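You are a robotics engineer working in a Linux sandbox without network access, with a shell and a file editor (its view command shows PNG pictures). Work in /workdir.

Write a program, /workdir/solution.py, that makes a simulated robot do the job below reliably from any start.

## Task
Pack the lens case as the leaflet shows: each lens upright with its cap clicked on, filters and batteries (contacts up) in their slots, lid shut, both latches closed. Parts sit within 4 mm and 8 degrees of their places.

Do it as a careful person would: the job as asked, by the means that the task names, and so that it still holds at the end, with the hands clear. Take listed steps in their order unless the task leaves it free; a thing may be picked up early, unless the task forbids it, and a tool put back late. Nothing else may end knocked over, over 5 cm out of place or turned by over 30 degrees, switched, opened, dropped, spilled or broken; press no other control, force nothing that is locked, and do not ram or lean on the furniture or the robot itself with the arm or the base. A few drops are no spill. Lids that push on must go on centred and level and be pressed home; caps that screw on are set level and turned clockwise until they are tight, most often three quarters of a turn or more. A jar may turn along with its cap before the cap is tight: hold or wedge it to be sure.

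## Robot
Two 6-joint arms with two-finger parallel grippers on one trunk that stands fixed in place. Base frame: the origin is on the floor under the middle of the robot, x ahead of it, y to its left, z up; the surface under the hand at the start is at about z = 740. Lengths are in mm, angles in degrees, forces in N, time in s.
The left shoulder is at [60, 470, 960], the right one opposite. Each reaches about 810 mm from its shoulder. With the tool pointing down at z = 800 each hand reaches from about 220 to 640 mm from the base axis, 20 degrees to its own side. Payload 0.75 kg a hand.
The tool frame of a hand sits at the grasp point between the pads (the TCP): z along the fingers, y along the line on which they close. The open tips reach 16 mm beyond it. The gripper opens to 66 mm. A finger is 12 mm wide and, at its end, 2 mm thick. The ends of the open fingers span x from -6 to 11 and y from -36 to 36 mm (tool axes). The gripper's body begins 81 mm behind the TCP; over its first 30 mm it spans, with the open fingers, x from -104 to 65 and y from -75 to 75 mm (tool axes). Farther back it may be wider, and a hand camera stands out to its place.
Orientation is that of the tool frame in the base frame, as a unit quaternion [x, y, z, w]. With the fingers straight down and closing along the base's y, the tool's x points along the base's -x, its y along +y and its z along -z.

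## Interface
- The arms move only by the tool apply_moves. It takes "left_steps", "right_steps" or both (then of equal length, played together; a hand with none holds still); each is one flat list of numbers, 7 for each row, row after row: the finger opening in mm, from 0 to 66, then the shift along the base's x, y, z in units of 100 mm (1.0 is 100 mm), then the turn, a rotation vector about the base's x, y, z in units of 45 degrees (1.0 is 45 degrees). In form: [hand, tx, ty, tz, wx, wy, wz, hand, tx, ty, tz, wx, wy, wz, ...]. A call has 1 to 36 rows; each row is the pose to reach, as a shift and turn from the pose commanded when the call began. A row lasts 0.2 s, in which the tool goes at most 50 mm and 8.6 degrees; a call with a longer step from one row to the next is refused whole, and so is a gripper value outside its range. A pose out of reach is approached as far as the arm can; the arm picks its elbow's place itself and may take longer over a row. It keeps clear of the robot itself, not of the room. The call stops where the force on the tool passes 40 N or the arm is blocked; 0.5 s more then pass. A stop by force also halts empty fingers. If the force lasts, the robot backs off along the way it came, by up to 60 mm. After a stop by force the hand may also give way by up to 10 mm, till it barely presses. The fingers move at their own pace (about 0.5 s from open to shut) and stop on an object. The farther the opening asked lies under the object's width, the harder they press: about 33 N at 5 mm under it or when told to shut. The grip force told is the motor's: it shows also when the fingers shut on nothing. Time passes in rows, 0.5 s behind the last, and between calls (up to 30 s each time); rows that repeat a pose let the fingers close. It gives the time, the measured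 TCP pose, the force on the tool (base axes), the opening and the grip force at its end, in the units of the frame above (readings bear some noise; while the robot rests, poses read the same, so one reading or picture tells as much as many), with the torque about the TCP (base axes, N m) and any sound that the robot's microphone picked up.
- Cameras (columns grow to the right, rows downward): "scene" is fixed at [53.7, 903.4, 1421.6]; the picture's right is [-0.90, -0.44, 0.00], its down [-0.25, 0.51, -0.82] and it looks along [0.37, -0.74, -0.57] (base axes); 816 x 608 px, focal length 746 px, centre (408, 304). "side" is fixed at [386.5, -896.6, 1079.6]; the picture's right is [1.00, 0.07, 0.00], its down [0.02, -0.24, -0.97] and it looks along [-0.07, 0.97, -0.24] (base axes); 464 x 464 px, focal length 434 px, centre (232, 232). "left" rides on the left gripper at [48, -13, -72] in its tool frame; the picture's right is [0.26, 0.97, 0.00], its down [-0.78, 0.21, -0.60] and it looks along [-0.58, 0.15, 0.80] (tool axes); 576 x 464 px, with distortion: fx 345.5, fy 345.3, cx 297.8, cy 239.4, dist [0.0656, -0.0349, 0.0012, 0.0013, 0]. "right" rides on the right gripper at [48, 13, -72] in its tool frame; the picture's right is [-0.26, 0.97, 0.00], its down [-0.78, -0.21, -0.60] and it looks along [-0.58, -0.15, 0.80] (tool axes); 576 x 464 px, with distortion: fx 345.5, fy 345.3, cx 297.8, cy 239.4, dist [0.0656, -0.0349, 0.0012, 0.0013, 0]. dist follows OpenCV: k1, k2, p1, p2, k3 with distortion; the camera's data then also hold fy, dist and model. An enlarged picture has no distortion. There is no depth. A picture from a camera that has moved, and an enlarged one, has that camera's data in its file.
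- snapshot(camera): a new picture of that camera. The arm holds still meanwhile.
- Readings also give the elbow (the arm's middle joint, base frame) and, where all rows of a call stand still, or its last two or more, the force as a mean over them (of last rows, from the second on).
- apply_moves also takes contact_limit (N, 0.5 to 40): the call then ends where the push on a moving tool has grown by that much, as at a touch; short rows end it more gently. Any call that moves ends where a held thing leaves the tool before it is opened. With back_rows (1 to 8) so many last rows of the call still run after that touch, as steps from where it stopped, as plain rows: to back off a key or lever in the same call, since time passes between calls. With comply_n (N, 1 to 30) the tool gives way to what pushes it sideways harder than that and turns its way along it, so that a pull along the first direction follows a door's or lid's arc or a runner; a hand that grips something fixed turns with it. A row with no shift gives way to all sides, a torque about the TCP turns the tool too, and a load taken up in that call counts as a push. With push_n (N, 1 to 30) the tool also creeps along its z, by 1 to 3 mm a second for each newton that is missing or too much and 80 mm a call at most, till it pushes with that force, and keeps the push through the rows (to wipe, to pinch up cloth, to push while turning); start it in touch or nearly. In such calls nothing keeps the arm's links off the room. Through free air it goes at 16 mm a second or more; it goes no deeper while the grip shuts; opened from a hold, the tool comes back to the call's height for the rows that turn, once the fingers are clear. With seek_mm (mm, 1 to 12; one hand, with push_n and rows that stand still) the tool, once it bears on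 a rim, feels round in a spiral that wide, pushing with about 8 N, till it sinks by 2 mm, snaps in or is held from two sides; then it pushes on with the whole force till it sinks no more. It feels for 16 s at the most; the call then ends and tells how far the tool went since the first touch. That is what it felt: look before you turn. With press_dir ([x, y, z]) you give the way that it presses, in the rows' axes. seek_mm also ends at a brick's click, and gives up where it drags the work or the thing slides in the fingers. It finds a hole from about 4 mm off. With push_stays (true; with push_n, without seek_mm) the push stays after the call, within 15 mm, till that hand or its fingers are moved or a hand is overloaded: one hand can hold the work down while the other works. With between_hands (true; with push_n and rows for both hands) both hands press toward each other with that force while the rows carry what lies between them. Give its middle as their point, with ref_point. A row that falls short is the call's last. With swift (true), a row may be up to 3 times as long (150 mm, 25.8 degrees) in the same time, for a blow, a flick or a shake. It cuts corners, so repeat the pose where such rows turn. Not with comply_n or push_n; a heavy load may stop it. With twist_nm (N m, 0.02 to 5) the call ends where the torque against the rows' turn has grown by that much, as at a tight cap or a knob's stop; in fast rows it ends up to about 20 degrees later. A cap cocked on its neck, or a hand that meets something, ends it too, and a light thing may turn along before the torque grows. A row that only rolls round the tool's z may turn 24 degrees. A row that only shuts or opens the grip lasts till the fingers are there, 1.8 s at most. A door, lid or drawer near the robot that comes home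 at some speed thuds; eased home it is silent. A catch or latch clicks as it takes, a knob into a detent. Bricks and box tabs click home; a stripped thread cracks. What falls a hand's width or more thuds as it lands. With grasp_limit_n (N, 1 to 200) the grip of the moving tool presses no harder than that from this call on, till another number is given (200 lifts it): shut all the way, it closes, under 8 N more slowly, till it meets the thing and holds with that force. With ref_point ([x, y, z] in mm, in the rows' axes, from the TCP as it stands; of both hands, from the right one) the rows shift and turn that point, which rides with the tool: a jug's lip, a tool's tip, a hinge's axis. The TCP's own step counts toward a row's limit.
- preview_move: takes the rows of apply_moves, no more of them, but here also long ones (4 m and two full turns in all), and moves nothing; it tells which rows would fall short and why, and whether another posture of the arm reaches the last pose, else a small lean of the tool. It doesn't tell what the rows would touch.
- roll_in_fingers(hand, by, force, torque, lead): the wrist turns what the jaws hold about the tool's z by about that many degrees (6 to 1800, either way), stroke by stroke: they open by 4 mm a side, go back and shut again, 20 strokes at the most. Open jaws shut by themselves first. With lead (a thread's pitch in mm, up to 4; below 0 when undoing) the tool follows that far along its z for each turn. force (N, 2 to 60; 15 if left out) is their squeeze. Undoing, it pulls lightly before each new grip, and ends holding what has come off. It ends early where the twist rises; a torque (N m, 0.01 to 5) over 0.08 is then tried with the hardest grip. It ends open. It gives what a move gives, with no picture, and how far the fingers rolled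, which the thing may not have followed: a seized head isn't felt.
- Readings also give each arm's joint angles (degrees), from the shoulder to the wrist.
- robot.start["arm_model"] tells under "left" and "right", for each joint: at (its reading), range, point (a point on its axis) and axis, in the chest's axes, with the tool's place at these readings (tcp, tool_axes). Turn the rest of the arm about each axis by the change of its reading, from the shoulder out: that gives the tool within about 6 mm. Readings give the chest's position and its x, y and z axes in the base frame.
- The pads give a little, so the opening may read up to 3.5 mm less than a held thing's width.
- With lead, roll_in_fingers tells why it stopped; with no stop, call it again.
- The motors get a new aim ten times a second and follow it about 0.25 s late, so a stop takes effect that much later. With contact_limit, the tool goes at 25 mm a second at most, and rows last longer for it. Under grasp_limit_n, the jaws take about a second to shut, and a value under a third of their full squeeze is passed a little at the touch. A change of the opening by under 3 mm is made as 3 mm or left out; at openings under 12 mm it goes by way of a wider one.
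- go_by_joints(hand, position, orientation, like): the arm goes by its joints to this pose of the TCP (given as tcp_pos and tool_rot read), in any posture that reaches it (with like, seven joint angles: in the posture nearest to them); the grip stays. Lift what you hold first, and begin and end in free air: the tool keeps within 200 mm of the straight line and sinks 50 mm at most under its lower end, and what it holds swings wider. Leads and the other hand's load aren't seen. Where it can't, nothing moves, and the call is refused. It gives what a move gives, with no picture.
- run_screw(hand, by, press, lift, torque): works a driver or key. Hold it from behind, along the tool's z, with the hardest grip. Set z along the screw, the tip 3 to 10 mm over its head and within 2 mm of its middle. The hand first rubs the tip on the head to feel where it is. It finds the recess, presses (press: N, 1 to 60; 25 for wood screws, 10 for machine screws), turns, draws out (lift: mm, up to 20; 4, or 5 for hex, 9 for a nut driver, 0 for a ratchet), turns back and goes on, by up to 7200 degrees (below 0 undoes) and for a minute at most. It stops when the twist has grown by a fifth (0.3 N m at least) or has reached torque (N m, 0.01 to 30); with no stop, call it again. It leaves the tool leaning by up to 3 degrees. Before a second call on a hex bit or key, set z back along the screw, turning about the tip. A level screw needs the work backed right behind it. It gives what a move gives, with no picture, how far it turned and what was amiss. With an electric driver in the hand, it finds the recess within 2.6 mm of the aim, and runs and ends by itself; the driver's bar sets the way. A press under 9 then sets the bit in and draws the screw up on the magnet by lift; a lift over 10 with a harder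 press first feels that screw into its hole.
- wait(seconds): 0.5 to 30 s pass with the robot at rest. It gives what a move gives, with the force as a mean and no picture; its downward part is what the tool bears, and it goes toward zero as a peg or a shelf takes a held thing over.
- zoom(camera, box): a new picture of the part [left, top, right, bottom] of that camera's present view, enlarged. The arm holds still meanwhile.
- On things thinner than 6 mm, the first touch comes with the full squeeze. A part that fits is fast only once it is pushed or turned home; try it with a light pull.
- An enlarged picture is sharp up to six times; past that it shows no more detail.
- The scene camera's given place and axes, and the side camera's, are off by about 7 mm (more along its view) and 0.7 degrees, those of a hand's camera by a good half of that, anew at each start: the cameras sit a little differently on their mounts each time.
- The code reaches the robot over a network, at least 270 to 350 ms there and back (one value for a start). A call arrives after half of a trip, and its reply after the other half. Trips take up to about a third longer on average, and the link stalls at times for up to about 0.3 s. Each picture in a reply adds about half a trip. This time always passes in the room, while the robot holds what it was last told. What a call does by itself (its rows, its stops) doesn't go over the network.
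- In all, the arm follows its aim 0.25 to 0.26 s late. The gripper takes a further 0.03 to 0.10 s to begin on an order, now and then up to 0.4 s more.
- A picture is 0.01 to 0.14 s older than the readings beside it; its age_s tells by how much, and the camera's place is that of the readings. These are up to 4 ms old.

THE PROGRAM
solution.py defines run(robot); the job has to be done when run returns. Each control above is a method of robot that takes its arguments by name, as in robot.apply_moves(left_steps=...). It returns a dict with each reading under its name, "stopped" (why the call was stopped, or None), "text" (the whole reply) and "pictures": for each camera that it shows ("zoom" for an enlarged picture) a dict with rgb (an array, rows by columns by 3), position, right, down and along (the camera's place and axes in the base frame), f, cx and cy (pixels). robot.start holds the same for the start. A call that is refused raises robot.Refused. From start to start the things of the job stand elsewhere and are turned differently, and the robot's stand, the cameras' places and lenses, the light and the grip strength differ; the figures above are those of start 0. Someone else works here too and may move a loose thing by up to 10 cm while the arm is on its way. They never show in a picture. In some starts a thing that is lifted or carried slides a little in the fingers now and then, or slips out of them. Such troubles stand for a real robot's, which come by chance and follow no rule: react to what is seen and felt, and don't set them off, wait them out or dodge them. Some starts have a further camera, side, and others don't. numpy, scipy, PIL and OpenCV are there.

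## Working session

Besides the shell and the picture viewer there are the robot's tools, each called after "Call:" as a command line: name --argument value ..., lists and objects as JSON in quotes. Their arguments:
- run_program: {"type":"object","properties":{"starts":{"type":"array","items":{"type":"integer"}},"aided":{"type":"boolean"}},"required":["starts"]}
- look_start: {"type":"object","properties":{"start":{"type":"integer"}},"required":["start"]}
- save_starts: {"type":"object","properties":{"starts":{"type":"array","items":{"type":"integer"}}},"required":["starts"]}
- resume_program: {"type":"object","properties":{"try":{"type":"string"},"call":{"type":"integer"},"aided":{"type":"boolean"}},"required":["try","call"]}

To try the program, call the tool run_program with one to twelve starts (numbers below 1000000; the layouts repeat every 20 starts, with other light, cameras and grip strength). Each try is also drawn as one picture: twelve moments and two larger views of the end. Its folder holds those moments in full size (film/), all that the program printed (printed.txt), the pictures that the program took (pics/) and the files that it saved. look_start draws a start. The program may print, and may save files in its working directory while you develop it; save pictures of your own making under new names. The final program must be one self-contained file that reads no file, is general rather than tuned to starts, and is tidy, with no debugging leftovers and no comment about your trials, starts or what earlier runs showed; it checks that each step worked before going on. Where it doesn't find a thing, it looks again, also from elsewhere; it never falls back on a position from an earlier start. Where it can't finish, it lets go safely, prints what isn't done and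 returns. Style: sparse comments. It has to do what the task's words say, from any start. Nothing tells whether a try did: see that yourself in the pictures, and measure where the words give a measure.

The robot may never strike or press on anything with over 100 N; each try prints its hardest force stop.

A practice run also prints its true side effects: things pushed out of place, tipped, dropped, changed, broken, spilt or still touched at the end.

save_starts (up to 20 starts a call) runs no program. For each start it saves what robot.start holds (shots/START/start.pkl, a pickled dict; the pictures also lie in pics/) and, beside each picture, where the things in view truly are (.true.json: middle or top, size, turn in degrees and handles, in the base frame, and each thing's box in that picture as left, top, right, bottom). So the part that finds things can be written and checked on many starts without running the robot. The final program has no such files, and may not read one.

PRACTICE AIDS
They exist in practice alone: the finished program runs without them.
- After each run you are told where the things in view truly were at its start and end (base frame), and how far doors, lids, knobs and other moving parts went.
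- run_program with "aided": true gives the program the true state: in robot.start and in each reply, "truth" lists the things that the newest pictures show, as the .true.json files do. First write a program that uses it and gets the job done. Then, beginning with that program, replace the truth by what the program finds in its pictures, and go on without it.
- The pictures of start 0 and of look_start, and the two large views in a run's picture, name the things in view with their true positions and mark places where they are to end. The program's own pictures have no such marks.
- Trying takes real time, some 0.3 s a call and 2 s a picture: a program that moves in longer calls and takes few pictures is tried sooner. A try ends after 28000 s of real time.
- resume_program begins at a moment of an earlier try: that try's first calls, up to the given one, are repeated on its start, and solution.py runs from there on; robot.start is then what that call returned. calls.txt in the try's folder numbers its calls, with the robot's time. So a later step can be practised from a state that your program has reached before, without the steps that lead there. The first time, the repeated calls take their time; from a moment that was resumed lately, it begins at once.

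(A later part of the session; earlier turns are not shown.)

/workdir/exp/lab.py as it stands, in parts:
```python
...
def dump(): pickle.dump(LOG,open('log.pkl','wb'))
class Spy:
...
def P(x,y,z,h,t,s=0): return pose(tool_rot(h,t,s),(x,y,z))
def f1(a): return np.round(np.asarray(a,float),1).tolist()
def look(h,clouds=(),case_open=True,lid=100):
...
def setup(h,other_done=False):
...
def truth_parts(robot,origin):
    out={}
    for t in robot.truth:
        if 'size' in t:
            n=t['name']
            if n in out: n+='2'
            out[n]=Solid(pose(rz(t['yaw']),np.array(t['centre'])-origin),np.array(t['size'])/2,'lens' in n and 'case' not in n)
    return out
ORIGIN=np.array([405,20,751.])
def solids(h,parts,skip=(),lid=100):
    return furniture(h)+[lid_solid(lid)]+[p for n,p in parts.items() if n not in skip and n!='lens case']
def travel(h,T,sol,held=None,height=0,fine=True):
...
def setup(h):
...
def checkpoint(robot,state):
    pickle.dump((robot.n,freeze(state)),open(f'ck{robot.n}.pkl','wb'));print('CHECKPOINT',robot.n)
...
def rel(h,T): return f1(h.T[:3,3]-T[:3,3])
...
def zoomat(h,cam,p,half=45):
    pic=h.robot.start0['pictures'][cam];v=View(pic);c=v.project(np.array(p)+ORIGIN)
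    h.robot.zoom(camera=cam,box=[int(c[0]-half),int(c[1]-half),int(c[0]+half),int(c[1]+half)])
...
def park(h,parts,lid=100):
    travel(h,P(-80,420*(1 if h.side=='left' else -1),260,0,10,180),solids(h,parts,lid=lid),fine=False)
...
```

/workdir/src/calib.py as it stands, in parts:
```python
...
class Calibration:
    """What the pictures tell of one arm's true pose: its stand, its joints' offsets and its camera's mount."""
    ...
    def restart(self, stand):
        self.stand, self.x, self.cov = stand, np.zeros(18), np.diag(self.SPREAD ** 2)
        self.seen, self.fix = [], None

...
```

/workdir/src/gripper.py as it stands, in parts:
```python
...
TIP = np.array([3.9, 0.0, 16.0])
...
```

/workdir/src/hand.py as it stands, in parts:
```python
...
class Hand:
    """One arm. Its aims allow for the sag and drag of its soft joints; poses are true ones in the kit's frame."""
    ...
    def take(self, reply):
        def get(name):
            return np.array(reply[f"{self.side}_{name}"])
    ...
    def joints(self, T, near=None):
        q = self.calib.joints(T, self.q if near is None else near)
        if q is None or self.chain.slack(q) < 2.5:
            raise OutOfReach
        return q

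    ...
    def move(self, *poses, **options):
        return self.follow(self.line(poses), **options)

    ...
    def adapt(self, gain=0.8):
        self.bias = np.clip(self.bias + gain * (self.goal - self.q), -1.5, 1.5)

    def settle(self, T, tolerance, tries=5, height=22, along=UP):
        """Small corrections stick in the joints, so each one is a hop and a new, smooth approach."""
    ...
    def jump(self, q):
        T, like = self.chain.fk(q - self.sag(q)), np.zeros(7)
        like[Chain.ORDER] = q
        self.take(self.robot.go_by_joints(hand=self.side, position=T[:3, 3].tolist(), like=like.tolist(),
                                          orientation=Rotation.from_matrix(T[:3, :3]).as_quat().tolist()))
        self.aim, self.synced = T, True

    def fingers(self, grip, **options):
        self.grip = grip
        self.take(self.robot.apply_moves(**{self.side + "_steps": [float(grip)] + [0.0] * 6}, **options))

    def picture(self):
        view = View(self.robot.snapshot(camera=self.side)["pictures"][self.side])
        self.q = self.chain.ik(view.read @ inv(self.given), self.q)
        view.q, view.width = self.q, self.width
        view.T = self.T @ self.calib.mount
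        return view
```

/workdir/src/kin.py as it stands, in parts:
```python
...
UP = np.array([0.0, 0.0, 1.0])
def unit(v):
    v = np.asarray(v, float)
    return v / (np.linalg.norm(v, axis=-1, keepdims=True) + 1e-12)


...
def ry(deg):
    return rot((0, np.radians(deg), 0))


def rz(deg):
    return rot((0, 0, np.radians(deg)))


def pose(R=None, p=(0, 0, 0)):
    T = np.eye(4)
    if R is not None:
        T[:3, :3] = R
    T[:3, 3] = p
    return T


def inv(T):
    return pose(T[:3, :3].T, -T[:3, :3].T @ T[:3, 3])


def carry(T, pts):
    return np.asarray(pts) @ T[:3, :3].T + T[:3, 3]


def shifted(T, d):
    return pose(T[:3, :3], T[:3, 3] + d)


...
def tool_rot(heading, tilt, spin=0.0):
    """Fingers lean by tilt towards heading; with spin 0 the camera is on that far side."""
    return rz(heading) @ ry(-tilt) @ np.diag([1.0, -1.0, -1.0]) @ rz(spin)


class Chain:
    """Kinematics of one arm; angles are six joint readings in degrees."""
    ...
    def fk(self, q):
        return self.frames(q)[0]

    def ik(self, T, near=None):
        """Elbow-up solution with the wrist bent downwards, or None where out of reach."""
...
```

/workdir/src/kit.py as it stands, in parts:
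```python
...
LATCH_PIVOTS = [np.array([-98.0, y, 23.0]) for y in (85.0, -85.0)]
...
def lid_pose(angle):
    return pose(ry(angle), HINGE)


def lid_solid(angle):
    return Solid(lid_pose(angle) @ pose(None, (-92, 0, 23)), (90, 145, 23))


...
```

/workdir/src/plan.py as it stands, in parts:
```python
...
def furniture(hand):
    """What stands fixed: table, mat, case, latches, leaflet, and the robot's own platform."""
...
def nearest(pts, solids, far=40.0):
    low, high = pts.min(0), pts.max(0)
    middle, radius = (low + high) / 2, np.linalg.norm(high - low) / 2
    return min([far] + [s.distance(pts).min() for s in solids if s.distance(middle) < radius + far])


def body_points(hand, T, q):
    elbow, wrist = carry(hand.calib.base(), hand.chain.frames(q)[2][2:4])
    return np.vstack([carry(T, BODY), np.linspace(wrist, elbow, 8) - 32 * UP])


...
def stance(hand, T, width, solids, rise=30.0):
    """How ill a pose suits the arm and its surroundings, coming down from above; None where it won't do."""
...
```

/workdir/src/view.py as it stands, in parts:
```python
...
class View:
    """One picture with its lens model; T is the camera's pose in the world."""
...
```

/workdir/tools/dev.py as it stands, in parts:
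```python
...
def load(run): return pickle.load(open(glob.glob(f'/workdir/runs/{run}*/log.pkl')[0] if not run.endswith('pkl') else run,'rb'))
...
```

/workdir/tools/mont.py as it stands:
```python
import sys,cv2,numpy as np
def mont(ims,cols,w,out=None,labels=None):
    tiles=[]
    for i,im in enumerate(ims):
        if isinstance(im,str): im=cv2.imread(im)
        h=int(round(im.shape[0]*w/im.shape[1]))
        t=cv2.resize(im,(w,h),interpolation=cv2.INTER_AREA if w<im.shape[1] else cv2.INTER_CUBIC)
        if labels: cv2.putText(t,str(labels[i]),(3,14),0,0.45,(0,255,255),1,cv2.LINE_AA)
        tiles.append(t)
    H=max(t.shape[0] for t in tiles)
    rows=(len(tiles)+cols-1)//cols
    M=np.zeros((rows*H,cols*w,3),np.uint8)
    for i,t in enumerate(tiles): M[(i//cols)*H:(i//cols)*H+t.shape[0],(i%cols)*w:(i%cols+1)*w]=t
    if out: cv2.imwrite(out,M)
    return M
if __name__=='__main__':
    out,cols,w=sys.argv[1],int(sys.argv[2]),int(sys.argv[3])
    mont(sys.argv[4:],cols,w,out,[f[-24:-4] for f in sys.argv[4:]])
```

```bash
cd /workdir; cat exp/lab.py exp/e11.py; cat tools/b.sh tools/build.py tools/dev.py
```

```text
import pickle,time
import numpy as np
from plan import *
LOG=[]
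def dump(): pickle.dump(LOG,open('log.pkl','wb'))
class Spy:
    def __init__(s,r): s.r=r;s.start=r.start;s.Refused=r.Refused;s.truth={};s.n=0;s.see(r.start);s.start0=r.start if "arm_model" in r.start and "scene" in r.start.get("pictures",{}) else pickle.load(open("/workdir/shots/0/start.pkl","rb"))
    def see(s,r):
        if r.get('truth'): s.truth=r['truth']
    def __getattr__(s,k):
        def f(**kw):
            r=getattr(s.r,k)(**kw);s.see(r);s.n+=1
            LOG.append(dict(kind=k,n=s.n,kw=kw,r=r))
            extra=[l for l in r.get('text','').split('\n') if l and not l.startswith(('left_','right_','chest','time_s','truth','left joints allow','right joints allow'))]
            if r.get('stopped') or (extra and k not in('snapshot','zoom')): print('   !!',s.n,k,r.get('stopped'),' | '.join(extra)[:300])
            return r
        return f
def note(**kw): LOG.append(dict(kind='note',**kw))
def P(x,y,z,h,t,s=0): return pose(tool_rot(h,t,s),(x,y,z))
def f1(a): return np.round(np.asarray(a,float),1).tolist()
def look(h,clouds=(),case_open=True,lid=100):
    v=h.picture()
    C,cov=h.calib.expect(v.q);v.T=C
    tool=C@inv(h.calib.mount)
    hidden=hull_mask(v,[carry(tool,c) for c in finger_hulls(v.width)]+[lid_solid(lid).points()]+list(clouds),4)
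    info,score=track(v,C,cov,hidden,case_open)
    d=difference(v.T,C)
    if score>40: h.calib.learn(v.q,v.T,info)
    note(what='view',side=h.side,n=h.robot.n,T=v.T,mount=h.calib.mount,width=v.width,score=score,d=d)
    return v
def setup(h,other_done=False):
    s=1 if h.side=='left' else -1
    h.jump(h.chain.ik(P(380,20+s*30,960,-25*s,25)))
    v=h.picture();K=find_kit(v,751)
    h.calib.restart(inv(K))
    look(h)
    h.move(P(-20,-s*40,170,-70*s,30));look(h)
    h.move(P(-10,s*220,170,0,15));look(h)
    return K
def truth_parts(robot,origin):
    out={}
    for t in robot.truth:
        if 'size' in t:
            n=t['name']
            if n in out: n+='2'
            out[n]=Solid(pose(rz(t['yaw']),np.array(t['centre'])-origin),np.array(t['size'])/2,'lens' in n and 'case' not in n)
    return out
ORIGIN=np.array([405,20,751.])
def solids(h,parts,skip=(),lid=100):
    return furniture(h)+[lid_solid(lid)]+[p for n,p in parts.items() if n not in skip and n!='lens case']
def travel(h,T,sol,held=None,height=0,fine=True):
    t=time.process_time()
    if not h.synced: h.jump(h.q)
    if height:
        d=h.descent(T,height,near=h.calib.joints(T));path=np.vstack([route(h,d[0],sol,held),d[1:]])
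    else: path=route(h,h.calib.joints(T),sol,held)
    t=time.process_time()-t
    if t>1: print('  route time',round(t,1))
    return h.follow(path,fine=fine)
def G(p,phi,t):
    R=tool_rot(phi,t);return pose(R,np.array(p,float)-R@PINCH)
def best(h,p,tilts,w,sol,phis=range(0,360,10)):
    o=[(stance(h,G(p,a,t),w,sol),a,t) for a in phis for t in tilts]
    o=[x for x in o if x[0] is not None]
    return min(o) if o else None
def setup(h):
    s=1 if h.side=='left' else -1
    h.jump(h.chain.ik(P(380,20+s*30,960,-20*s,25)))
    v=h.picture();K=find_kit(v,751)
    h.calib.restart(inv(K))
    look(h)
    travel(h,P(-30,-s*20,170,-90*s,25),solids(h,{}),fine=False);look(h)
    travel(h,P(-10,s*220,170,0,15),solids(h,{}),fine=False);look(h)
    return K
def freeze(o):
    if isinstance(o,Spy): return ('@robot',)
    if isinstance(o,dict): return {k:freeze(v) for k,v in o.items()}
    if isinstance(o,(list,tuple)): return type(o)(freeze(v) for v in o)
    if type(o).__name__ in globals() and hasattr(o,'__dict__'): return ('@obj',type(o).__name__,freeze(o.__dict__))
    return o
def thaw(o,robot):
    if isinstance(o,tuple) and o and isinstance(o[0],str):
        if o[0]=='@robot': return robot
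        if o[0]=='@obj':
            c=globals()[o[1]];x=c.__new__(c);x.__dict__.update(thaw(o[2],robot));return x
    if isinstance(o,dict): return {k:thaw(v,robot) for k,v in o.items()}
    if isinstance(o,(list,tuple)): return type(o)(thaw(v,robot) for v in o)
    return o
def checkpoint(robot,state):
    pickle.dump((robot.n,freeze(state)),open(f'ck{robot.n}.pkl','wb'));print('CHECKPOINT',robot.n)
def restore(robot,path):
    n,s=pickle.load(open('/workdir/runs/'+path,'rb'));robot.n=n
    return thaw(s,robot)
def tr(robot,*names): return [(t['name'][:8],t['centre'],t.get('tilt'),t.get('yaw',t.get('now'))) for t in robot.truth if t['name'] in names]
def rel(h,T): return f1(h.T[:3,3]-T[:3,3])
def pick(h,parts,name,Gp,w,force,hover):
    p=parts[name];sol=solids(h,parts,[name])
    h.fingers(w)
    travel(h,shifted(Gp,(0,0,hover)),sol+[p],height=25);h.adapt(1);look(h)
    ok=h.settle(shifted(Gp,(0,0,hover)),1.0,3)
    h.move(Gp,speed=8,fine=True);a=rel(h,Gp)
    h.fingers(0,grasp_limit_n=force);print(' pick',name,ok,a,'shut',h.width,h.squeeze,rel(h,Gp),f1(h.force))
    look(h);held=p.at(inv(h.T)@p.T)
    return held
def hover(h,parts,name,held,H,tol=0.7):
    sol=solids(h,parts,[name])
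    h.move(shifted(h.T,(0,0,40)))
    travel(h,shifted(H,(0,0,6)),sol,held,25);h.adapt(1)
    look(h,[held.at(h.T@held.T).points()])
    for k in range(4):
        ok=h.settle(H,tol,1);print('   settle',rel(h,H),(h.q-h.goal).round(2))
        if ok: break
    look(h,[held.at(h.T@held.T).points()])
    print(' hover',k,ok,rel(h,H),h.width,tr(h.robot,name.rstrip('2')),f1((h.T@held.T)[:3,3]+ORIGIN))
def enter(h,H,gap,depth,seek=5,push=6):
    h.move(shifted(H,(0,0,-gap-7)),speed=3);print(' down',rel(h,H),f1(h.force))
    if h.T[2,3]-H[2,3]>-gap-4:
        h.take(h.robot.apply_moves(**{h.side+'_steps':[0.]*7*3},push_n=push,seek_mm=seek,press_dir=[0,0,-1]));print(' seek',rel(h,H),f1(h.force));h.lose_aim()
    if h.T[2,3]-H[2,3]>-gap-4: return False
    T=h.T;T[2,3]=H[2,3]-gap-depth;h.move(T,speed=6);print(' home',rel(h,H),f1(h.force))
    return True
def zoomat(h,cam,p,half=45):
    pic=h.robot.start0['pictures'][cam];v=View(pic);c=v.project(np.array(p)+ORIGIN)
    h.robot.zoom(camera=cam,box=[int(c[0]-half),int(c[1]-half),int(c[0]+half),int(c[1]+half)])
def press(h,T,F,rows=6,hold=2):
    q=h.joints(T);d=h.GIVE*h.torques(q,h.chain.fk(q)[:3,3],np.array(F,float))
    way=np.sign(d)
    return h.send([q-h.sag(q)+h.DRAG*way+d*min(1,(k+1)/rows) for k in range(rows+hold)])
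def regiven(h):
    h.take(h.robot.wait(seconds=1.0));v=View(h.robot.snapshot(camera=h.side)['pictures'][h.side]);h.given=inv(h.chain.fk(h.q))@v.read
def park(h,parts,lid=100):
    travel(h,P(-80,420*(1 if h.side=='left' else -1),260,0,10,180),solids(h,parts,lid=lid),fine=False)
def resetup(h,parts):
    s=1 if h.side=='left' else -1
    h.calib.seen=[];h.calib.cov=h.calib.cov+np.diag(h.calib.SPREAD**2)*0.02
    for T in (P(-30,-s*20,170,-90*s,25),P(-20,s*60,170,-10*s,20),P(-10,s*220,170,0,15)):
        travel(h,T,solids(h,parts),fine=False);look(h,[p.points() for n,p in parts.items() if n!='lens case'])
from lab import *
def lidnow(robot): return [(t['name'][:6],t.get('now',t['centre'])) for t in robot.truth if 'case' in t['name']]
def TIPAT(p,phi,t):
    R=tool_rot(phi,t);return pose(R,np.array(p,float)-R@TIP)
def run(robot):
    robot=Spy(robot)
    try:
        parts=truth_parts(robot,ORIGIN)
        L=Hand(robot,'left');R=Hand(robot,'right')
        R.jump(R.chain.ik(P(330,-420,1050,0,10,180)))
        setup(L)
        L.fingers(0)
        def at(a,out,r=160,y=95): return carry(lid_pose(a),(-r,y,45+out))
        sol=solids(L,parts)
        o=[(stance(L,TIPAT(at(100,14),phi,t),0,sol),phi,t) for phi in range(0,360,15) for t in (-15,-10,0,10,15,25)]
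        o=sorted(x for x in o if x[0]);print(o[:6])
        phi,t=180,0
        travel(L,TIPAT(at(100,14),phi,t),sol,height=30);look(L);print(lidnow(robot))
        for a in (97,90,80,70,60,50,40,30,20,10,4,0):
            L.move(TIPAT(at(a,0 if a<75 else 4),phi,t),speed=10);print(a,f1(carry(inv(lid_pose(a))@L.T,TIP)),f1(L.force),lidnow(robot))
            if a in(60,30): L.take(robot.wait(seconds=1));print('  wait',lidnow(robot))
        L.move(shifted(L.T,(0,0,30)));print(lidnow(robot))
        zoomat(R,'side',(-110,-85,45),25)
        checkpoint(robot,(L,R,parts))
    finally: dump()
#!/bin/bash
# b.sh expfile... : build the base modules + given files
cd /workdir; python3 tools/build.py src/kin.py src/view.py src/edges.py src/kit.py src/gripper.py src/calib.py src/hand.py src/plan.py "$@"
"""build.py file1 file2 ... -> solution.py (concatenation, local imports dropped)"""
import sys,re,os
local={f[:-3] for d in ('src','exp') for f in os.listdir(d) if f.endswith('.py')}
imports=[];body=[]
for f in sys.argv[1:]:
    out=[]
    for l in open(f).read().split('\n'):
        m=re.match(r'(from (\S+) import|import (\S+))',l)
        if m:
            if (m.group(2) or m.group(3)) not in local and l not in imports: imports.append(l)
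            continue
        out.append(l)
    body.append('\n'.join(out).strip('\n'))
head=open('src/head.txt').read() if os.path.exists('src/head.txt') else ''
imports.sort(key=lambda l:(l.startswith('from'),l))
open('solution.py','w').write(head+'\n'.join(imports)+'\n\n'+'\n\n\n'.join(body)+'\n')
compile(open('solution.py').read(),'solution.py','exec')
import sys,pickle,glob,json,os
sys.path[:0]=['/workdir/src','/workdir/tools','/workdir/exp']
import numpy as np,cv2
np.set_printoptions(precision=2,suppress=True,linewidth=170)
from kin import *
from view import *
from mont import mont
def load(run): return pickle.load(open(glob.glob(f'/workdir/runs/{run}*/log.pkl')[0] if not run.endswith('pkl') else run,'rb'))
def ortho(v,x0,x1,y0,y1,z,s=3):
    xs=np.arange(x1,x0,-1/s);ys=np.arange(y1,y0,-1/s)
    P=np.stack(np.broadcast_arrays(xs[:,None],ys[None,:],z),-1)
    px=v.project(P); im=sample(v.rgb,px); im[~v.inside(px,0)]=0
    return im[...,::-1].copy()
def gridlines(im,x0,x1,y0,y1,s,step=50):
    for x in range(int(np.ceil(x0/step))*step,int(x1),step):
        r=int((x1-x)*s); cv2.line(im,(0,r),(im.shape[1],r),(0,255,0),1); cv2.putText(im,str(x),(0,r-2),0,0.4,(0,255,255))
    for y in range(int(np.ceil(y0/step))*step,int(y1),step):
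        c=int((y1-y)*s); cv2.line(im,(c,0),(c,im.shape[0]),(0,255,0),1); cv2.putText(im,str(y),(c+2,10),0,0.4,(0,255,255))
    return im
```

View /workdir/start0/pics/000_scene.png

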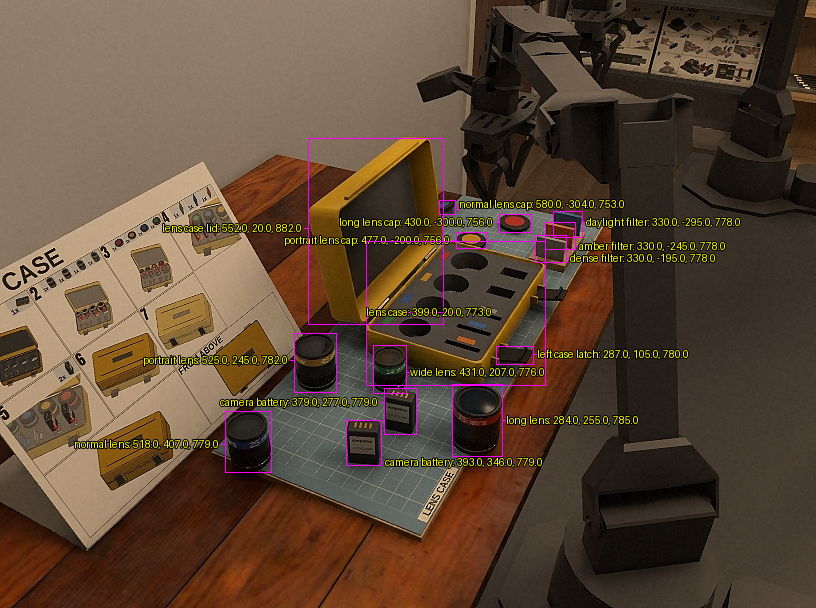

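```bash
cd /workdir; python3 -c "
import json
t=json.load(open('shots/0/pics/'+__import__('os').listdir('shots/0/pics')[0].split('.')[0]+'.true.json'))
print(type(t))
" ; ls shots/0 shots/0/pics; cat shots/0/pics/*scene*.true.json | python3 -c "
import json,sys
t=json.load(sys.stdin)
t=t if isinstance(t,list) else t.get('things',t)
for x in t: print(x)
"; cat tools/layouts2.py; ls runs
```

```text
<class 'dict'>
shots/0:
pics
start.pkl

shots/0/pics:
000_left.json
000_left.png
000_left.true.json
000_right.json
000_right.png
000_right.true.json
000_scene.json
000_scene.png
000_scene.true.json
000_side.json
000_side.png
000_side.true.json
{'name': 'wide lens', 'centre': [431.0, 207.0, 776.0], 'size': [44.0, 44.0, 50.0], 'yaw': 0.0, 'tilt': 0, 'foot_top_z': [751.0, 801.0], 'box': [373, 345, 406, 393]}
{'name': 'normal lens', 'centre': [518.0, 407.0, 779.0], 'size': [49.0, 49.0, 56.0], 'yaw': 146.0, 'tilt': 0, 'foot_top_z': [751.0, 807.0], 'box': [225, 411, 271, 472]}
{'name': 'portrait lens', 'centre': [525.0, 245.0, 782.0], 'size': [54.0, 54.0, 62.0], 'yaw': -90.0, 'tilt': 0, 'foot_top_z': [751.0, 813.0], 'box': [294, 333, 336, 392]}
{'name': 'long lens', 'centre': [284.0, 255.0, 785.0], 'size': [59.0, 59.0, 68.0], 'yaw': -52.0, 'tilt': 0, 'foot_top_z': [751.0, 819.0], 'box': [452, 384, 502, 456]}
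{'name': 'amber filter', 'centre': [330.0, -245.0, 778.0], 'size': [7.0, 50.0, 50.0], 'yaw': -90.0, 'tilt': 0, 'foot_top_z': [753.0, 803.0], 'box': [545, 222, 575, 249]}
{'name': 'daylight filter', 'centre': [330.0, -295.0, 778.0], 'size': [7.0, 50.0, 50.0], 'yaw': -90.0, 'tilt': 0, 'foot_top_z': [753.0, 803.0], 'box': [553, 211, 582, 237]}
{'name': 'dense filter', 'centre': [330.0, -195.0, 778.0], 'size': [7.0, 50.0, 50.0], 'yaw': -90.0, 'tilt': 0, 'foot_top_z': [753.0, 803.0], 'box': [535, 235, 566, 262]}
{'name': 'camera battery', 'centre': [379.0, 277.0, 779.0], 'size': [21.0, 38.0, 56.0], 'yaw': 100.0, 'tilt': 0, 'foot_top_z': [751.0, 807.0], 'box': [384, 388, 416, 434]}
{'name': 'camera battery', 'centre': [393.0, 346.0, 779.0], 'size': [21.0, 38.0, 56.0], 'yaw': 111.0, 'tilt': 0, 'foot_top_z': [751.0, 807.0], 'box': [346, 420, 381, 465]}
{'name': 'wide lens cap', 'centre': [341.0, -344.0, 756.0], 'size': [44.0, 44.0, 11.0], 'yaw': 3.0, 'tilt': 0, 'foot_top_z': [751.0, 762.0]}
{'name': 'normal lens cap', 'centre': [580.0, -304.0, 753.0], 'size': [49.0, 49.0, 11.0], 'yaw': -13.0, 'tilt': 24, 'foot_top_z': [736.0, 770.0], 'box': [439, 200, 455, 214]}
{'name': 'portrait lens cap', 'centre': [477.0, -200.0, 756.0], 'size': [54.0, 54.0, 11.0], 'yaw': -156.0, 'tilt': 0, 'foot_top_z': [751.0, 762.0], 'box': [456, 232, 486, 248]}
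{'name': 'long lens cap', 'centre': [430.0, -300.0, 756.0], 'size': [59.0, 59.0, 11.0], 'yaw': -90.0, 'tilt': 0, 'foot_top_z': [751.0, 762.0], 'box': [499, 214, 531, 232]}
{'name': 'left case latch', 'centre': [287.0, 105.0, 780.0], 'handles': [[270.0, 105.0, 784.0]], 'moves': 'turns', 'axis': [0.0, -1.0, 0.0], 'pivot': [307.0, 105.0, 774.0], 'now': 75.0, 'shut_open': [0.0, 75.0], 'box': [496, 346, 533, 364]}
{'name': 'lens case lid', 'centre': [552.0, 20.0, 882.0], 'handles': [[535.0, 20.0, 978.0]], 'moves': 'turns', 'axis': [0.0, 1.0, 0.0], 'pivot': [497.0, 20.0, 796.0], 'now': 100.0, 'shut_open': [0.0, 100.0], 'box': [308, 138, 443, 324]}
{'name': 'lens case', 'centre': [399.0, 20.0, 773.0], 'size': [290.0, 192.0, 45.0], 'yaw': -90.0, 'tilt': 0, 'foot_top_z': [751.0, 796.0], 'box': [366, 241, 545, 385]}
import pickle,json,glob,numpy as np
for s in range(20):
    d=pickle.load(open(f'shots/{s}/start.pkl','rb'))
    T={}
    for f in glob.glob(f'shots/{s}/pics/*.true.json'):
        for t in json.load(open(f))['things']:
            T[(t['name'],tuple(t['centre']))]=t
    case=([t for t in T.values() if t['name']=='lens case']+[dict(centre=0,yaw=0)])[0]
    print('==',s,''.join(c[0:2] for c in d['pictures']),'case',case['centre'],case['yaw'],'sc',d['pictures']['scene']['position'], d['pictures']['scene']['f'],d['pictures']['left']['f'],d['arm_model']['left']['point'][1])
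    o=[]
    for k in sorted(T):
        t=T[k]
        if 'size' in t and t['name']!='lens case':
            n=t['name'].replace('camera battery','B').replace(' lens cap','C').replace(' lens','L').replace(' filter','F').replace('portrait','p').replace('normal','n').replace('wide','w').replace('long','l').replace('amber','a').replace('daylight','b').replace('dense','g')
            o.append(f"{n}({t['centre'][0]:.0f},{t['centre'][1]:.0f}"+(f",z{t['centre'][2]:.0f} y{t['yaw']:.0f} T{t['tilt']})" if t['tilt'] else (f" y{t['yaw']:.0f})" if n=='B' else ')')))
    print('   ',' '.join(o))
002_start7
003_start0
004_start0
004_start3
005_start0
005_start3
006_start0
007_start0
008_start0
009_start0
010_start0
011_start0
012_start0
013_start0
014_start0
015_start0
016_start0
017_start0
```

```bash
cd /workdir; cat > exp/e12.py <<'EOF'
from lab import *
def lidnow(robot): return [(t['name'][:6],t.get('now',t['centre'])) for t in robot.truth if 'case' in t['name']]
def TIPAT(p,phi,t,s=0):
    R=tool_rot(phi,t,s);return pose(R,np.array(p,float)-R@TIP)
def run(robot):
    robot=Spy(robot)
    try:
        parts=truth_parts(robot,ORIGIN)
        L=Hand(robot,'left');R=Hand(robot,'right')
        R.jump(R.chain.ik(P(330,-420,1050,0,10,180)))
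        setup(L)
        L.fingers(0)
        def at(a,out,r=155,y=120): return carry(lid_pose(a),(-r,y,45+out))
        sol=solids(L,parts)
        o=[(stance(L,TIPAT(at(100,22),phi,t,s),0,sol),phi,t,s) for phi in range(-120,0,15) for t in (20,30,40,50,60) for s in (0,180)]
        o=sorted(x for x in o if x[0]);print([(round(x[0],1),)+x[1:] for x in o[:12]])
        _,phi,t,s=o[0]
        travel(L,TIPAT(at(100,22),phi,t,s),sol,height=30);robot.snapshot(camera='scene');print(lidnow(robot))
        for a in (97,90,80,70,60,50,40,30,20,10,4,0):
            L.move(TIPAT(at(a,8 if a>50 else 4),phi,t,s),speed=10);print(a,f1(carry(inv(lid_pose(a))@L.T,TIP)),f1(L.force),lidnow(robot))
            if a in(60,30): L.take(robot.wait(seconds=1));print('  wait',lidnow(robot))
        L.move(shifted(L.T,(0,0,30)));print(lidnow(robot))
        zoomat(R,'side',(-110,-85,45),25)
        checkpoint(robot,(L,R,parts))
    finally: dump()
EOF
tools/b.sh exp/lab.py exp/e12.py
```

```text
(no output)
```

Call:
run_program --starts '[0]' --aided true

```text
start 0: the program ran to its end; ended at 77 s after 34 calls; force stops 0; side effects: none; picture: runs/018_start0/film.png
truly, at the start (base frame, mm): wide lens middle [431.0, 207.0, 776.0], turned 0.0 degrees; normal lens middle [518.0, 407.0, 779.0], turned 146.0 degrees; portrait lens middle [525.0, 245.0, 782.0], turned -90.0 degrees; long lens middle [284.0, 255.0, 785.0], turned -52.0 degrees; amber filter middle [330.0, -245.0, 778.0], turned -90.0 degrees; daylight filter middle [330.0, -295.0, 778.0], turned -90.0 degrees; dense filter middle [330.0, -195.0, 778.0], turned -90.0 degrees; camera battery middle [379.0, 277.0, 779.0], turned 100.0 degrees; camera battery middle [393.0, 346.0, 779.0], turned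 111.0 degrees; wide lens cap middle [341.0, -344.0, 756.0], turned 3.0 degrees; normal lens cap middle [580.0, -304.0, 753.0], turned -13.0 degrees; portrait lens cap middle [477.0, -200.0, 756.0], turned -156.0 degrees; long lens cap middle [430.0, -300.0, 756.0], turned -90.0 degrees; left case latch middle [287.0, 105.0, 780.0], turned to 75.0 degrees (shut 0.0, open 75.0); lens case lid middle [552.0, 20.0, 882.0], turned to 100.0 degrees (shut 0.0, open 100.0); lens case middle [399.0, 20.0, 773.0], turned -90.0 degrees
truly, at the end (base frame, mm): wide lens middle [431.0, 207.0, 776.0], turned 0.0 degrees; normal lens middle [518.0, 407.0, 779.0], turned 146.0 degrees; portrait lens middle [525.0, 245.0, 782.0], turned -90.0 degrees; long lens middle [284.0, 255.0, 785.0], turned -52.0 degrees; amber filter middle [330.0, -245.0, 778.0], turned -90.0 degrees; daylight filter middle [330.0, -295.0, 778.0], turned -90.0 degrees; dense filter middle [330.0, -195.0, 778.0], turned -90.0 degrees; camera battery middle [379.0, 277.0, 779.0], turned 100.0 degrees; camera battery middle [393.0, 346.0, 779.0], turned 111.0 degrees; wide lens cap middle [341.0, -344.0, 756.0], turned 3.0 degrees; normal lens cap middle [580.0, -304.0, 753.0], turned -13.0 degrees; portrait lens cap middle [477.0, -200.0, 756.0], turned -156.0 degrees; long lens cap middle [430.0, -300.0, 756.0], turned -90.0 degrees; left case latch middle [287.0, 105.0, 780.0], turned to 75.0 degrees (shut 0.0, open 75.0); lens case lid middle [403.0, 20.0, 836.0], turned to -0.0 degrees (shut 0.0, open 100.0); lens case middle [399.0, 20.0, 773.0], turned -90.0 degrees
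truly, parts that move: left case latch turns from 0 (shut) to 75 (open) degrees: 75 at the start, 75 to 75 on the way, 75 at the end; lens case lid turns from 0 (shut) to 100 (open) degrees: 100 at the start, -0 to 100 on the way, -0 at the end; right case latch turns from 0 (shut) to 75 (open) degrees: 75 at the start, 75 to 75 on the way, 75 at the end
[(np.float64(10.1), -90, 50, 0), (np.float64(12.7), -90, 60, 180)]
[('lens c', 100.0), ('lens c', [399.0, 20.0, 773.0])]
97 [-161.1, 121.2, 55.0] [12.1, -3.9, 3.0] [('lens c', 93.4), ('lens c', [399.0, 20.0, 773.0])]
90 [-158.4, 121.3, 56.7] [10.6, -1.8, 1.2] [('lens c', 87.7), ('lens c', [399.0, 20.0, 773.0])]
80 [-155.0, 121.8, 55.0] [9.9, -2.4, -0.5] [('lens c', 78.7), ('lens c', [399.0, 20.0, 773.0])]
70 [-154.0, 121.1, 54.1] [9.2, -1.3, -1.4] [('lens c', 68.9), ('lens c', [399.0, 20.0, 773.0])]
60 [-153.6, 120.5, 53.4] [8.1, -2.6, -0.4] [('lens c', 35.1), ('lens c', [399.0, 20.0, 773.0]), ('left c', 75.0)]
   !! 24 wait None heard: thud
  wait [('lens c', -0.0), ('lens c', [399.0, 20.0, 773.0]), ('left c', 75.0)]
50 [-155.4, 121.1, 50.1] [6.8, -2.4, -0.5] [('lens c', -0.0), ('lens c', [399.0, 20.0, 773.0]), ('left c', 75.0)]
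40 [-154.1, 120.1, 51.4] [6.0, -2.0, -1.5] [('lens c', -0.0), ('left c', 75.0), ('lens c', [399.0, 20.0, 773.0])]
30 [-154.5, 119.6, 51.4] [5.6, -2.8, -1.5] [('lens c', -0.0), ('left c', 75.0), ('lens c', [399.0, 20.0, 773.0])]
  wait [('lens c', -0.0), ('left c', 75.0), ('lens c', [399.0, 20.0, 773.0])]
20 [-153.5, 119.6, 50.9] [1.3, 0.3, 2.5] [('lens c', -0.0), ('left c', 75.0), ('lens c', [399.0, 20.0, 773.0])]
10 [-153.8, 120.8, 49.6] [1.1, 0.3, 2.2] [('left c', 75.0), ('lens c', -0.0), ('lens c', [399.0, 20.0, 773.0])]
4 [-154.1, 121.0, 49.5] [1.7, 0.4, 2.3] [('left c', 75.0), ('lens c', -0.0), ('lens c', [399.0, 20.0, 773.0])]
0 [-150.9, 116.4, 56.0] [0.2, -0.6, 9.9] [('left c', 75.0), ('lens c', -0.0), ('lens c', [399.0, 20.0, 773.0])]
[('left c', 75.0), ('lens c', -0.0), ('lens c', [399.0, 20.0, 773.0])]
CHECKPOINT 34
```

```bash
cd /workdir
cat > tools/fake.py <<'EOF'
"""offline Hand with ideal calibration"""
import pickle,numpy as np
from plan import *
def fake(side,start=0,origin=(405,20,751)):
    st=pickle.load(open(f'/workdir/shots/{start}/start.pkl','rb'))
    h=Hand.__new__(Hand);h.side=side;h.chain=Chain(st['arm_model'][side],np.array(st['chest position']))
    h.grip,h.load,h.bias,h.width=66.,0.,np.zeros(6),66.
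    h.q=np.array(st[side+'_joint angles'])[Chain.ORDER]
    h.given=inv(h.chain.fk(h.q))@View(st['pictures'][side]).read
    h.calib=Calibration(h.chain,h.given);h.calib.restart(pose(None,-np.array(origin,float)))
    return h
EOF
cat > tmp/t1.py <<'EOF'
exec(open('/workdir/tools/dev.py').read())
from fake import *
def fork(a,lean,swing,side,inset=12,r=150,drop=0):
    z=rz(swing)@np.array([0,-np.cos(np.radians(lean)),-np.sin(np.radians(lean))])
    up=unit(UP-z*z[2]);y=side*up
    R=np.column_stack([np.cross(y,z),y,z])
    tip=np.array([3.9,-side*33,16])
    return lid_pose(a)@pose(R,np.array([-r,145-inset,-drop])-R@tip)
for origin in ((405,20,751),(405,70,751),(455,70,751)):
  h=fake('left',0,origin);sol=furniture(h)
  for lean in (25,):
   for swing in (0,15,30):
    for side in (1,-1):
      out=[]
      for a in (100,80,60,40,20,0):
        T=fork(a,lean if a<50 else lean-(a-50)*0.3,swing,side);q=h.calib.joints(T)
        if q is None: out.append(None);continue
        out.append((q.round().astype(int).tolist(),int(nearest(body_points(h,T,q),sol+[lid_solid(a)]))))
      print(origin[:2],lean,swing,side,out[0],out[2],out[5],[o and o[1] for o in out])
EOF
python3 tmp/t1.py
```

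```text
(405, 20) 25 0 1 ([12, 56, 63, 92, 89, -109], 2) ([16, 38, 88, 79, 86, -154], 40) ([26, 29, 128, 104, 57, 115], 40) [2, 40, 40, 40, 40, 40]
(405, 20) 25 0 -1 ([12, 56, 64, 92, 89, 70], 1) ([16, 39, 87, 79, 87, 26], 40) ([25, 30, 127, 102, 57, -64], 40) [1, 26, 40, 40, 40, 40]
(405, 20) 25 15 1 ([12, 53, 58, 78, 86, -98], 8) ([18, 30, 93, 72, 74, -144], 40) ([31, 26, 136, 128, 53, 105], 37) [8, 40, 40, 40, 40, 37]
(405, 20) 25 15 -1 ([12, 53, 59, 78, 86, 81], 7) ([17, 31, 92, 72, 74, 36], 40) ([30, 26, 135, 127, 53, -74], 40) [7, 40, 40, 40, 40, 40]
(405, 20) 25 30 1 ([14, 52, 49, 63, 87, -85], 14) ([21, 24, 95, 62, 63, -129], 40) ([40, 25, 141, 157, 52, 96], 32) [14, 40, 40, 40, 40, 32]
(405, 20) 25 30 -1 ([14, 52, 51, 63, 87, 94], 13) ([20, 25, 95, 62, 63, 50], 40) ([38, 25, 141, 155, 52, -83], 39) [13, 40, 40, 39, 39, 39]
(405, 70) 25 0 1 ([6, 54, 67, 90, 94, -111], 2) ([10, 36, 91, 76, 91, -157], 40) ([17, 28, 132, 96, 61, 112], 40) [2, 40, 40, 40, 40, 40]
(405, 70) 25 0 -1 ([6, 55, 67, 90, 94, 68], 1) ([10, 37, 90, 76, 91, 23], 40) ([16, 28, 131, 96, 61, -66], 40) [1, 26, 40, 40, 40, 40]
(405, 70) 25 15 1 ([7, 51, 62, 76, 90, -101], 8) ([11, 28, 96, 70, 78, -147], 40) ([21, 25, 141, 120, 57, 104], 37) [8, 40, 40, 40, 40, 37]
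(405, 70) 25 15 -1 ([7, 51, 63, 76, 90, 78], 7) ([11, 29, 96, 70, 78, 32], 40) ([20, 25, 140, 118, 57, -75], 40) [7, 40, 40, 40, 40, 40]
(405, 70) 25 30 1 ([9, 49, 55, 62, 90, -89], 14) ([15, 21, 99, 61, 67, -134], 40) ([30, 23, 147, 147, 57, 96], 32) [14, 40, 40, 40, 40, 32]
(405, 70) 25 30 -1 ([9, 49, 56, 62, 90, 90], 13) ([14, 22, 99, 61, 67, 46], 40) ([28, 23, 146, 145, 56, -83], 39) [13, 40, 40, 39, 39, 39]
(455, 70) 25 0 1 ([6, 67, 40, 90, 94, -97], 2) ([9, 44, 75, 75, 94, -149], 40) ([14, 32, 121, 91, 61, 120], 40) [2, 40, 40, 40, 40, 40]
(455, 70) 25 0 -1 ([6, 67, 41, 90, 94, 82], 1) ([9, 46, 74, 75, 94, 31], 40) ([14, 32, 120, 90, 62, -59], 40) [1, 26, 40, 40, 40, 40]
(455, 70) 25 15 1 ([7, 66, 31, 77, 94, -86], 8) ([10, 36, 82, 68, 82, -141], 40) ([18, 28, 131, 112, 55, 112], 40) [8, 40, 40, 40, 40, 40]
(455, 70) 25 15 -1 ([6, 66, 33, 76, 94, 92], 7) ([10, 37, 81, 68, 82, 38], 40) ([17, 28, 130, 111, 55, -67], 40) [7, 40, 40, 40, 40, 40]
(455, 70) 25 30 1 None ([13, 30, 85, 58, 71, -129], 40) ([25, 26, 138, 138, 52, 102], 40) [None, 40, 40, 40, 40, 40]
(455, 70) 25 30 -1 None ([12, 30, 85, 58, 71, 50], 40) ([23, 26, 137, 137, 52, -77], 39) [None, 40, 40, 39, 39, 39]
```

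```bash
cd /workdir; cat > tmp/t1.py <<'EOF'
exec(open('/workdir/tools/dev.py').read())
from fake import *
def fork(a,lean,swing,side,inset=12,r=150,drop=0):
    z=rz(-swing)@np.array([0,np.cos(np.radians(lean)),-np.sin(np.radians(lean))])
    up=unit(UP-z*z[2]);y=side*up
    R=np.column_stack([np.cross(y,z),y,z])
    tip=np.array([3.9,-side*33,16])
    return lid_pose(a)@pose(R,np.array([-r,-145+inset,-drop])-R@tip)
for origin in ((405,20,751),(405,70,751),(455,70,751)):
  h=fake('right',0,origin);sol=furniture(h)
  for lean in (25,):
   for swing in (0,15):
    for side in (1,-1):
      out=[]
      for a in (100,80,60,40,20,0):
        T=fork(a,lean if a<50 else lean-(a-50)*0.3,swing,side);q=h.calib.joints(T)
        if q is None: out.append(None);continue
        out.append((q.round().astype(int).tolist(),int(nearest(body_points(h,T,q),sol+[lid_solid(a)]))))
      print(origin[:2],lean,swing,side,out[0],out[2],out[5],[o and o[1] for o in out])
EOF
python3 tmp/t1.py
```

```text
(405, 20) 25 0 1 ([16, 58, 59, 94, 86, 72], 40) ([20, 41, 83, 82, 83, 28], 40) ([31, 31, 122, 107, 54, -62], 31) [40, 40, 40, 40, 40, 31]
(405, 20) 25 0 -1 ([16, 58, 59, 94, 86, -107], 40) ([20, 40, 84, 82, 83, -151], 40) ([32, 31, 124, 108, 54, 117], 31) [40, 40, 40, 40, 40, 31]
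(405, 20) 25 15 1 ([16, 55, 55, 79, 83, 84], 40) ([22, 33, 88, 74, 71, 39], 40) ([37, 28, 130, 132, 49, -73], 31) [40, 40, 40, 40, 40, 31]
(405, 20) 25 15 -1 ([16, 55, 53, 79, 83, -95], 40) ([22, 32, 89, 74, 71, -141], 40) ([38, 28, 132, 134, 49, 106], 31) [40, 40, 40, 40, 40, 31]
(405, 70) 25 0 1 ([21, 62, 52, 96, 81, 76], 40) ([25, 44, 76, 84, 79, 32], 40) ([38, 34, 116, 110, 50, -58], 31) [40, 40, 40, 40, 40, 31]
(405, 70) 25 0 -1 ([21, 61, 51, 96, 81, -103], 40) ([26, 43, 78, 84, 79, -148], 40) ([39, 33, 117, 112, 50, 120], 31) [40, 40, 40, 40, 40, 31]
(405, 70) 25 15 1 ([21, 60, 46, 80, 79, 89], 40) ([27, 37, 82, 75, 67, 43], 40) ([43, 31, 123, 137, 44, -71], 31) [40, 40, 40, 40, 40, 31]
(405, 70) 25 15 -1 ([21, 60, 44, 79, 79, -89], 40) ([28, 36, 82, 75, 67, -136], 40) ([45, 30, 124, 139, 44, 108], 31) [40, 40, 40, 40, 40, 31]
(455, 70) 25 0 1 None ([23, 54, 58, 81, 82, 41], 40) ([33, 38, 106, 102, 51, -50], 31) [None, 40, 40, 40, 40, 31]
(455, 70) 25 0 -1 None ([23, 52, 60, 81, 82, -139], 40) ([34, 37, 107, 103, 50, 128], 31) [None, 40, 40, 40, 40, 31]
(455, 70) 25 15 1 None ([25, 45, 66, 72, 71, 50], 40) ([38, 34, 115, 126, 43, -63], 31) [None, 40, 40, 40, 40, 31]
(455, 70) 25 15 -1 None ([25, 44, 66, 71, 71, -129], 40) ([39, 34, 116, 128, 43, 116], 31) [None, 40, 40, 40, 40, 31]
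```

```bash
cd /workdir; cat > exp/e13.py <<'EOF'
from lab import *
def lidnow(robot): return [(t['name'][:6],t.get('now',t['centre'])) for t in robot.truth if 'case' in t['name']]
def TIPAT(p,phi,t,s=0):
    R=tool_rot(phi,t,s);return pose(R,np.array(p,float)-R@TIP)
def fork(a,inset=13,r=150,side=1,lift=0):
    lean=np.interp(a,[40,100],[25,5]);drop=np.interp(a,[0,30,100],[-2.5,3,10])-lift
    z=np.array([0,np.cos(np.radians(lean)),-np.sin(np.radians(lean))])
    y=side*unit(UP-z*z[2]);R=np.column_stack([np.cross(y,z),y,z])
    return lid_pose(a)@pose(R,np.array([-r,-145+inset,-drop])-R@np.array([3.9,-side*33,16]))
def latch_at(k,a,r,out=0): return LATCH_PIVOTS[k]+ry(-a)@np.array([-out,0,r])
def run(robot):
    robot=Spy(robot)
    try:
        parts=truth_parts(robot,ORIGIN)
        L=Hand(robot,'left');R=Hand(robot,'right')
        setup(L);park(L,parts)
        setup(R)
        sol=solids(R,parts)
        travel(R,fork(100,-25),sol);robot.snapshot(camera='scene');look(R)
        R.move(fork(100),speed=12);print(lidnow(robot));R.picture()
        for seg in ((100,60),(60,30),(30,10),(10,3),(3,0)):
            R.move(*[fork(a) for a in np.linspace(*seg,8)[1:]],speed=14 if seg[1]>5 else 5);print(seg,rel(R,fork(seg[1])),f1(R.force),lidnow(robot))
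            if seg[1]==10: look(R,case_open=False,lid=10)
        for ins in (8,4,0,-4,-15):
            R.move(fork(0,ins),speed=3);print(ins,rel(R,fork(0,ins)),lidnow(robot))
        R.move(fork(0,-50));R.picture()
        park(R,parts,0)
        sol=solids(L,parts,lid=0)
        sol=[s for s in sol if np.abs(s.T[:3,3]-(-115,85,26.5)).max()>1]
        def GP(a,t,s,r=36): 
            Rm=tool_rot(0,t,s);return pose(Rm,latch_at(0,a,r)-Rm@np.array([3.9,0,11]))
        o=[(stance(L,GP(75,t,s),50,sol),t,s) for t in (5,10,15,20,25) for s in (0,180)];print(o)
        _,t,s=min(x for x in o if x[0])
        L.fingers(50)
        travel(L,shifted(GP(75,t,s),(0,0,18)),sol,height=25);L.adapt(1);look(L,case_open=False,lid=0);robot.snapshot(camera='scene')
        L.settle(shifted(GP(75,t,s),(0,0,12)),1.5,2)
        L.move(GP(75,t,s),speed=8,fine=True);L.fingers(0,grasp_limit_n=20);print('pinch',L.width,rel(L,GP(75,t,s)),lidnow(robot));L.picture()
        for a in (60,45,30):
            L.move(GP(a+7,t,s),GP(a,t,s),speed=6);print(a,rel(L,GP(a,t,s)),f1(L.force),L.width,lidnow(robot))
        L.picture()
        L.fingers(45);L.take(robot.wait(seconds=1));print('released',lidnow(robot));L.picture()
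        checkpoint(robot,(L,R,parts))
    finally: dump()
EOF
tools/b.sh exp/lab.py exp/e13.py
```

```text
(no output)
```

Call:
run_program --starts '[0]' --aided true

```text
start 0: the program ran to its end; ended at 139 s after 58 calls; force stops 0; side effects: none; picture: runs/019_start0/film.png
truly, at the start (base frame, mm): wide lens middle [431.0, 207.0, 776.0], turned 0.0 degrees; normal lens middle [518.0, 407.0, 779.0], turned 146.0 degrees; portrait lens middle [525.0, 245.0, 782.0], turned -90.0 degrees; long lens middle [284.0, 255.0, 785.0], turned -52.0 degrees; amber filter middle [330.0, -245.0, 778.0], turned -90.0 degrees; daylight filter middle [330.0, -295.0, 778.0], turned -90.0 degrees; dense filter middle [330.0, -195.0, 778.0], turned -90.0 degrees; camera battery middle [379.0, 277.0, 779.0], turned 100.0 degrees; camera battery middle [393.0, 346.0, 779.0], turned 111.0 degrees; wide lens cap middle [341.0, -344.0, 756.0], turned 3.0 degrees; normal lens cap middle [580.0, -304.0, 753.0], turned -13.0 degrees; portrait lens cap middle [477.0, -200.0, 756.0], turned -156.0 degrees; long lens cap middle [430.0, -300.0, 756.0], turned -90.0 degrees; left case latch middle [287.0, 105.0, 780.0], turned to 75.0 degrees (shut 0.0, open 75.0); lens case lid middle [552.0, 20.0, 882.0], turned to 100.0 degrees (shut 0.0, open 100.0); lens case middle [399.0, 20.0, 773.0], turned -90.0 degrees
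truly, at the end (base frame, mm): wide lens middle [431.0, 207.0, 776.0], turned 0.0 degrees; normal lens middle [518.0, 407.0, 779.0], turned 146.0 degrees; portrait lens middle [525.0, 245.0, 782.0], turned -90.0 degrees; long lens middle [284.0, 255.0, 785.0], turned -52.0 degrees; amber filter middle [330.0, -247.0, 778.0], turned -90.0 degrees; daylight filter middle [330.0, -295.0, 778.0], turned -90.0 degrees; dense filter middle [330.0, -195.0, 778.0], turned -90.0 degrees; camera battery middle [379.0, 277.0, 779.0], turned 100.0 degrees; camera battery middle [393.0, 346.0, 779.0], turned 111.0 degrees; wide lens cap middle [341.0, -344.0, 756.0], turned 3.0 degrees; normal lens cap middle [580.0, -304.0, 753.0], turned -13.0 degrees; portrait lens cap middle [477.0, -200.0, 756.0], turned -156.0 degrees; long lens cap middle [430.0, -300.0, 756.0], turned -90.0 degrees; left case latch middle [293.0, 107.0, 789.0], turned to 46.1 degrees (shut 0.0, open 75.0); lens case lid middle [404.0, 21.0, 836.0], turned to -0.0 degrees (shut 0.0, open 100.0); lens case middle [400.0, 21.0, 773.0], turned -90.0 degrees
truly, parts that move: left case latch turns from 0 (shut) to 75 (open) degrees: 75 at the start, 46.1 to 75 on the way, 46.1 at the end; lens case lid turns from 0 (shut) to 100 (open) degrees: 100 at the start, -0 to 100 on the way, -0 at the end; right case latch turns from 0 (shut) to 75 (open) degrees: 75 at the start, 75 to 75 on the way, 75 at the end
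[('lens c', 100.0)]
(100, 60) [1.5, -0.4, -1.2] [8.0, 3.3, -3.4] [('lens c', 62.0), ('lens c', [399.0, 20.0, 773.0])]
(60, 30) [0.3, -1.3, -1.8] [5.5, 1.7, -4.2] [('lens c', 29.5), ('right ', 75.0), ('lens c', [399.0, 20.0, 773.0])]
(30, 10) [0.5, -2.7, -1.3] [1.3, 0.1, 1.5] [('right ', 75.0), ('lens c', 10.7), ('lens c', [399.0, 20.0, 773.0])]
(10, 3) [0.9, -2.5, -3.2] [1.3, -1.5, 0.6] [('right ', 75.0), ('lens c', 3.6), ('lens c', [399.0, 20.0, 773.0])]
(3, 0) [1.4, -2.3, -0.5] [-1.5, -4.5, 5.5] [('right ', 75.0), ('lens c', 1.8), ('lens c', [399.0, 20.0, 773.0])]
8 [0.0, 1.9, -0.6] [('right ', 75.0), ('lens c', 1.7), ('lens c', [399.0, 20.0, 773.0])]
4 [-1.1, 2.7, -0.4] [('right ', 75.0), ('lens c', 1.6), ('lens c', [399.0, 20.0, 773.0])]
0 [-1.8, 3.1, 0.4] [('right ', 75.0), ('lens c', 1.3), ('lens c', [399.0, 20.0, 773.0])]
-4 [-1.4, 2.5, 0.5] [('right ', 75.0), ('lens c', -0.0), ('lens c', [399.0, 20.0, 773.0])]
-15 [-2.1, 5.2, 3.1] [('right ', 75.0), ('lens c', -0.0), ('lens c', [399.0, 20.0, 773.0])]
[(np.float64(5.1028198368026745), 5, 0), (np.float64(4.4043202602916764), 5, 180), (np.float64(4.703757003632334), 10, 0), (np.float64(4.523298950730106), 10, 180), (np.float64(4.750873018543761), 15, 0), (np.float64(4.6844136669280765), 15, 180), (np.float64(7.241183540740682), 20, 0), (np.float64(4.846482354026606), 20, 180), (None, 25, 0), (np.float64(5.375110431119375), 25, 180)]
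pinch 29.7 [0.9, -0.9, 1.0] [('left c', 75.0), ('lens c', [399.0, 20.0, 773.0]), ('lens c', -0.0)]
60 [-0.9, -0.6, -3.5] [0.7, -3.3, -8.9] 30.0 [('left c', 67.7), ('lens c', [399.0, 20.0, 773.0]), ('lens c', -0.0)]
45 [-3.4, -0.0, -5.8] [0.4, -3.5, -10.0] 30.0 [('left c', 57.6), ('lens c', [399.0, 20.0, 773.0]), ('lens c', -0.0)]
30 [-5.3, 0.7, -6.1] [-2.4, 0.8, -8.5] 30.0 [('left c', 46.7), ('lens c', -0.0), ('lens c', [400.0, 21.0, 774.0])]
released [('left c', 46.1), ('lens c', -0.0), ('lens c', [400.0, 21.0, 773.0])]
CHECKPOINT 58
```

```bash
cd /workdir; ls runs/019_start0/pics | tail -12; python3 tools/mont.py tmp/m.png 3 480 $(ls runs/019_start0/pics/*.png | tail -9)
```

```text
055_right.json
055_right.png
061_left.json
061_left.png
062_scene.json
062_scene.png
067_left.json
067_left.png
071_left.json
071_left.png
075_left.json
075_left.png
```

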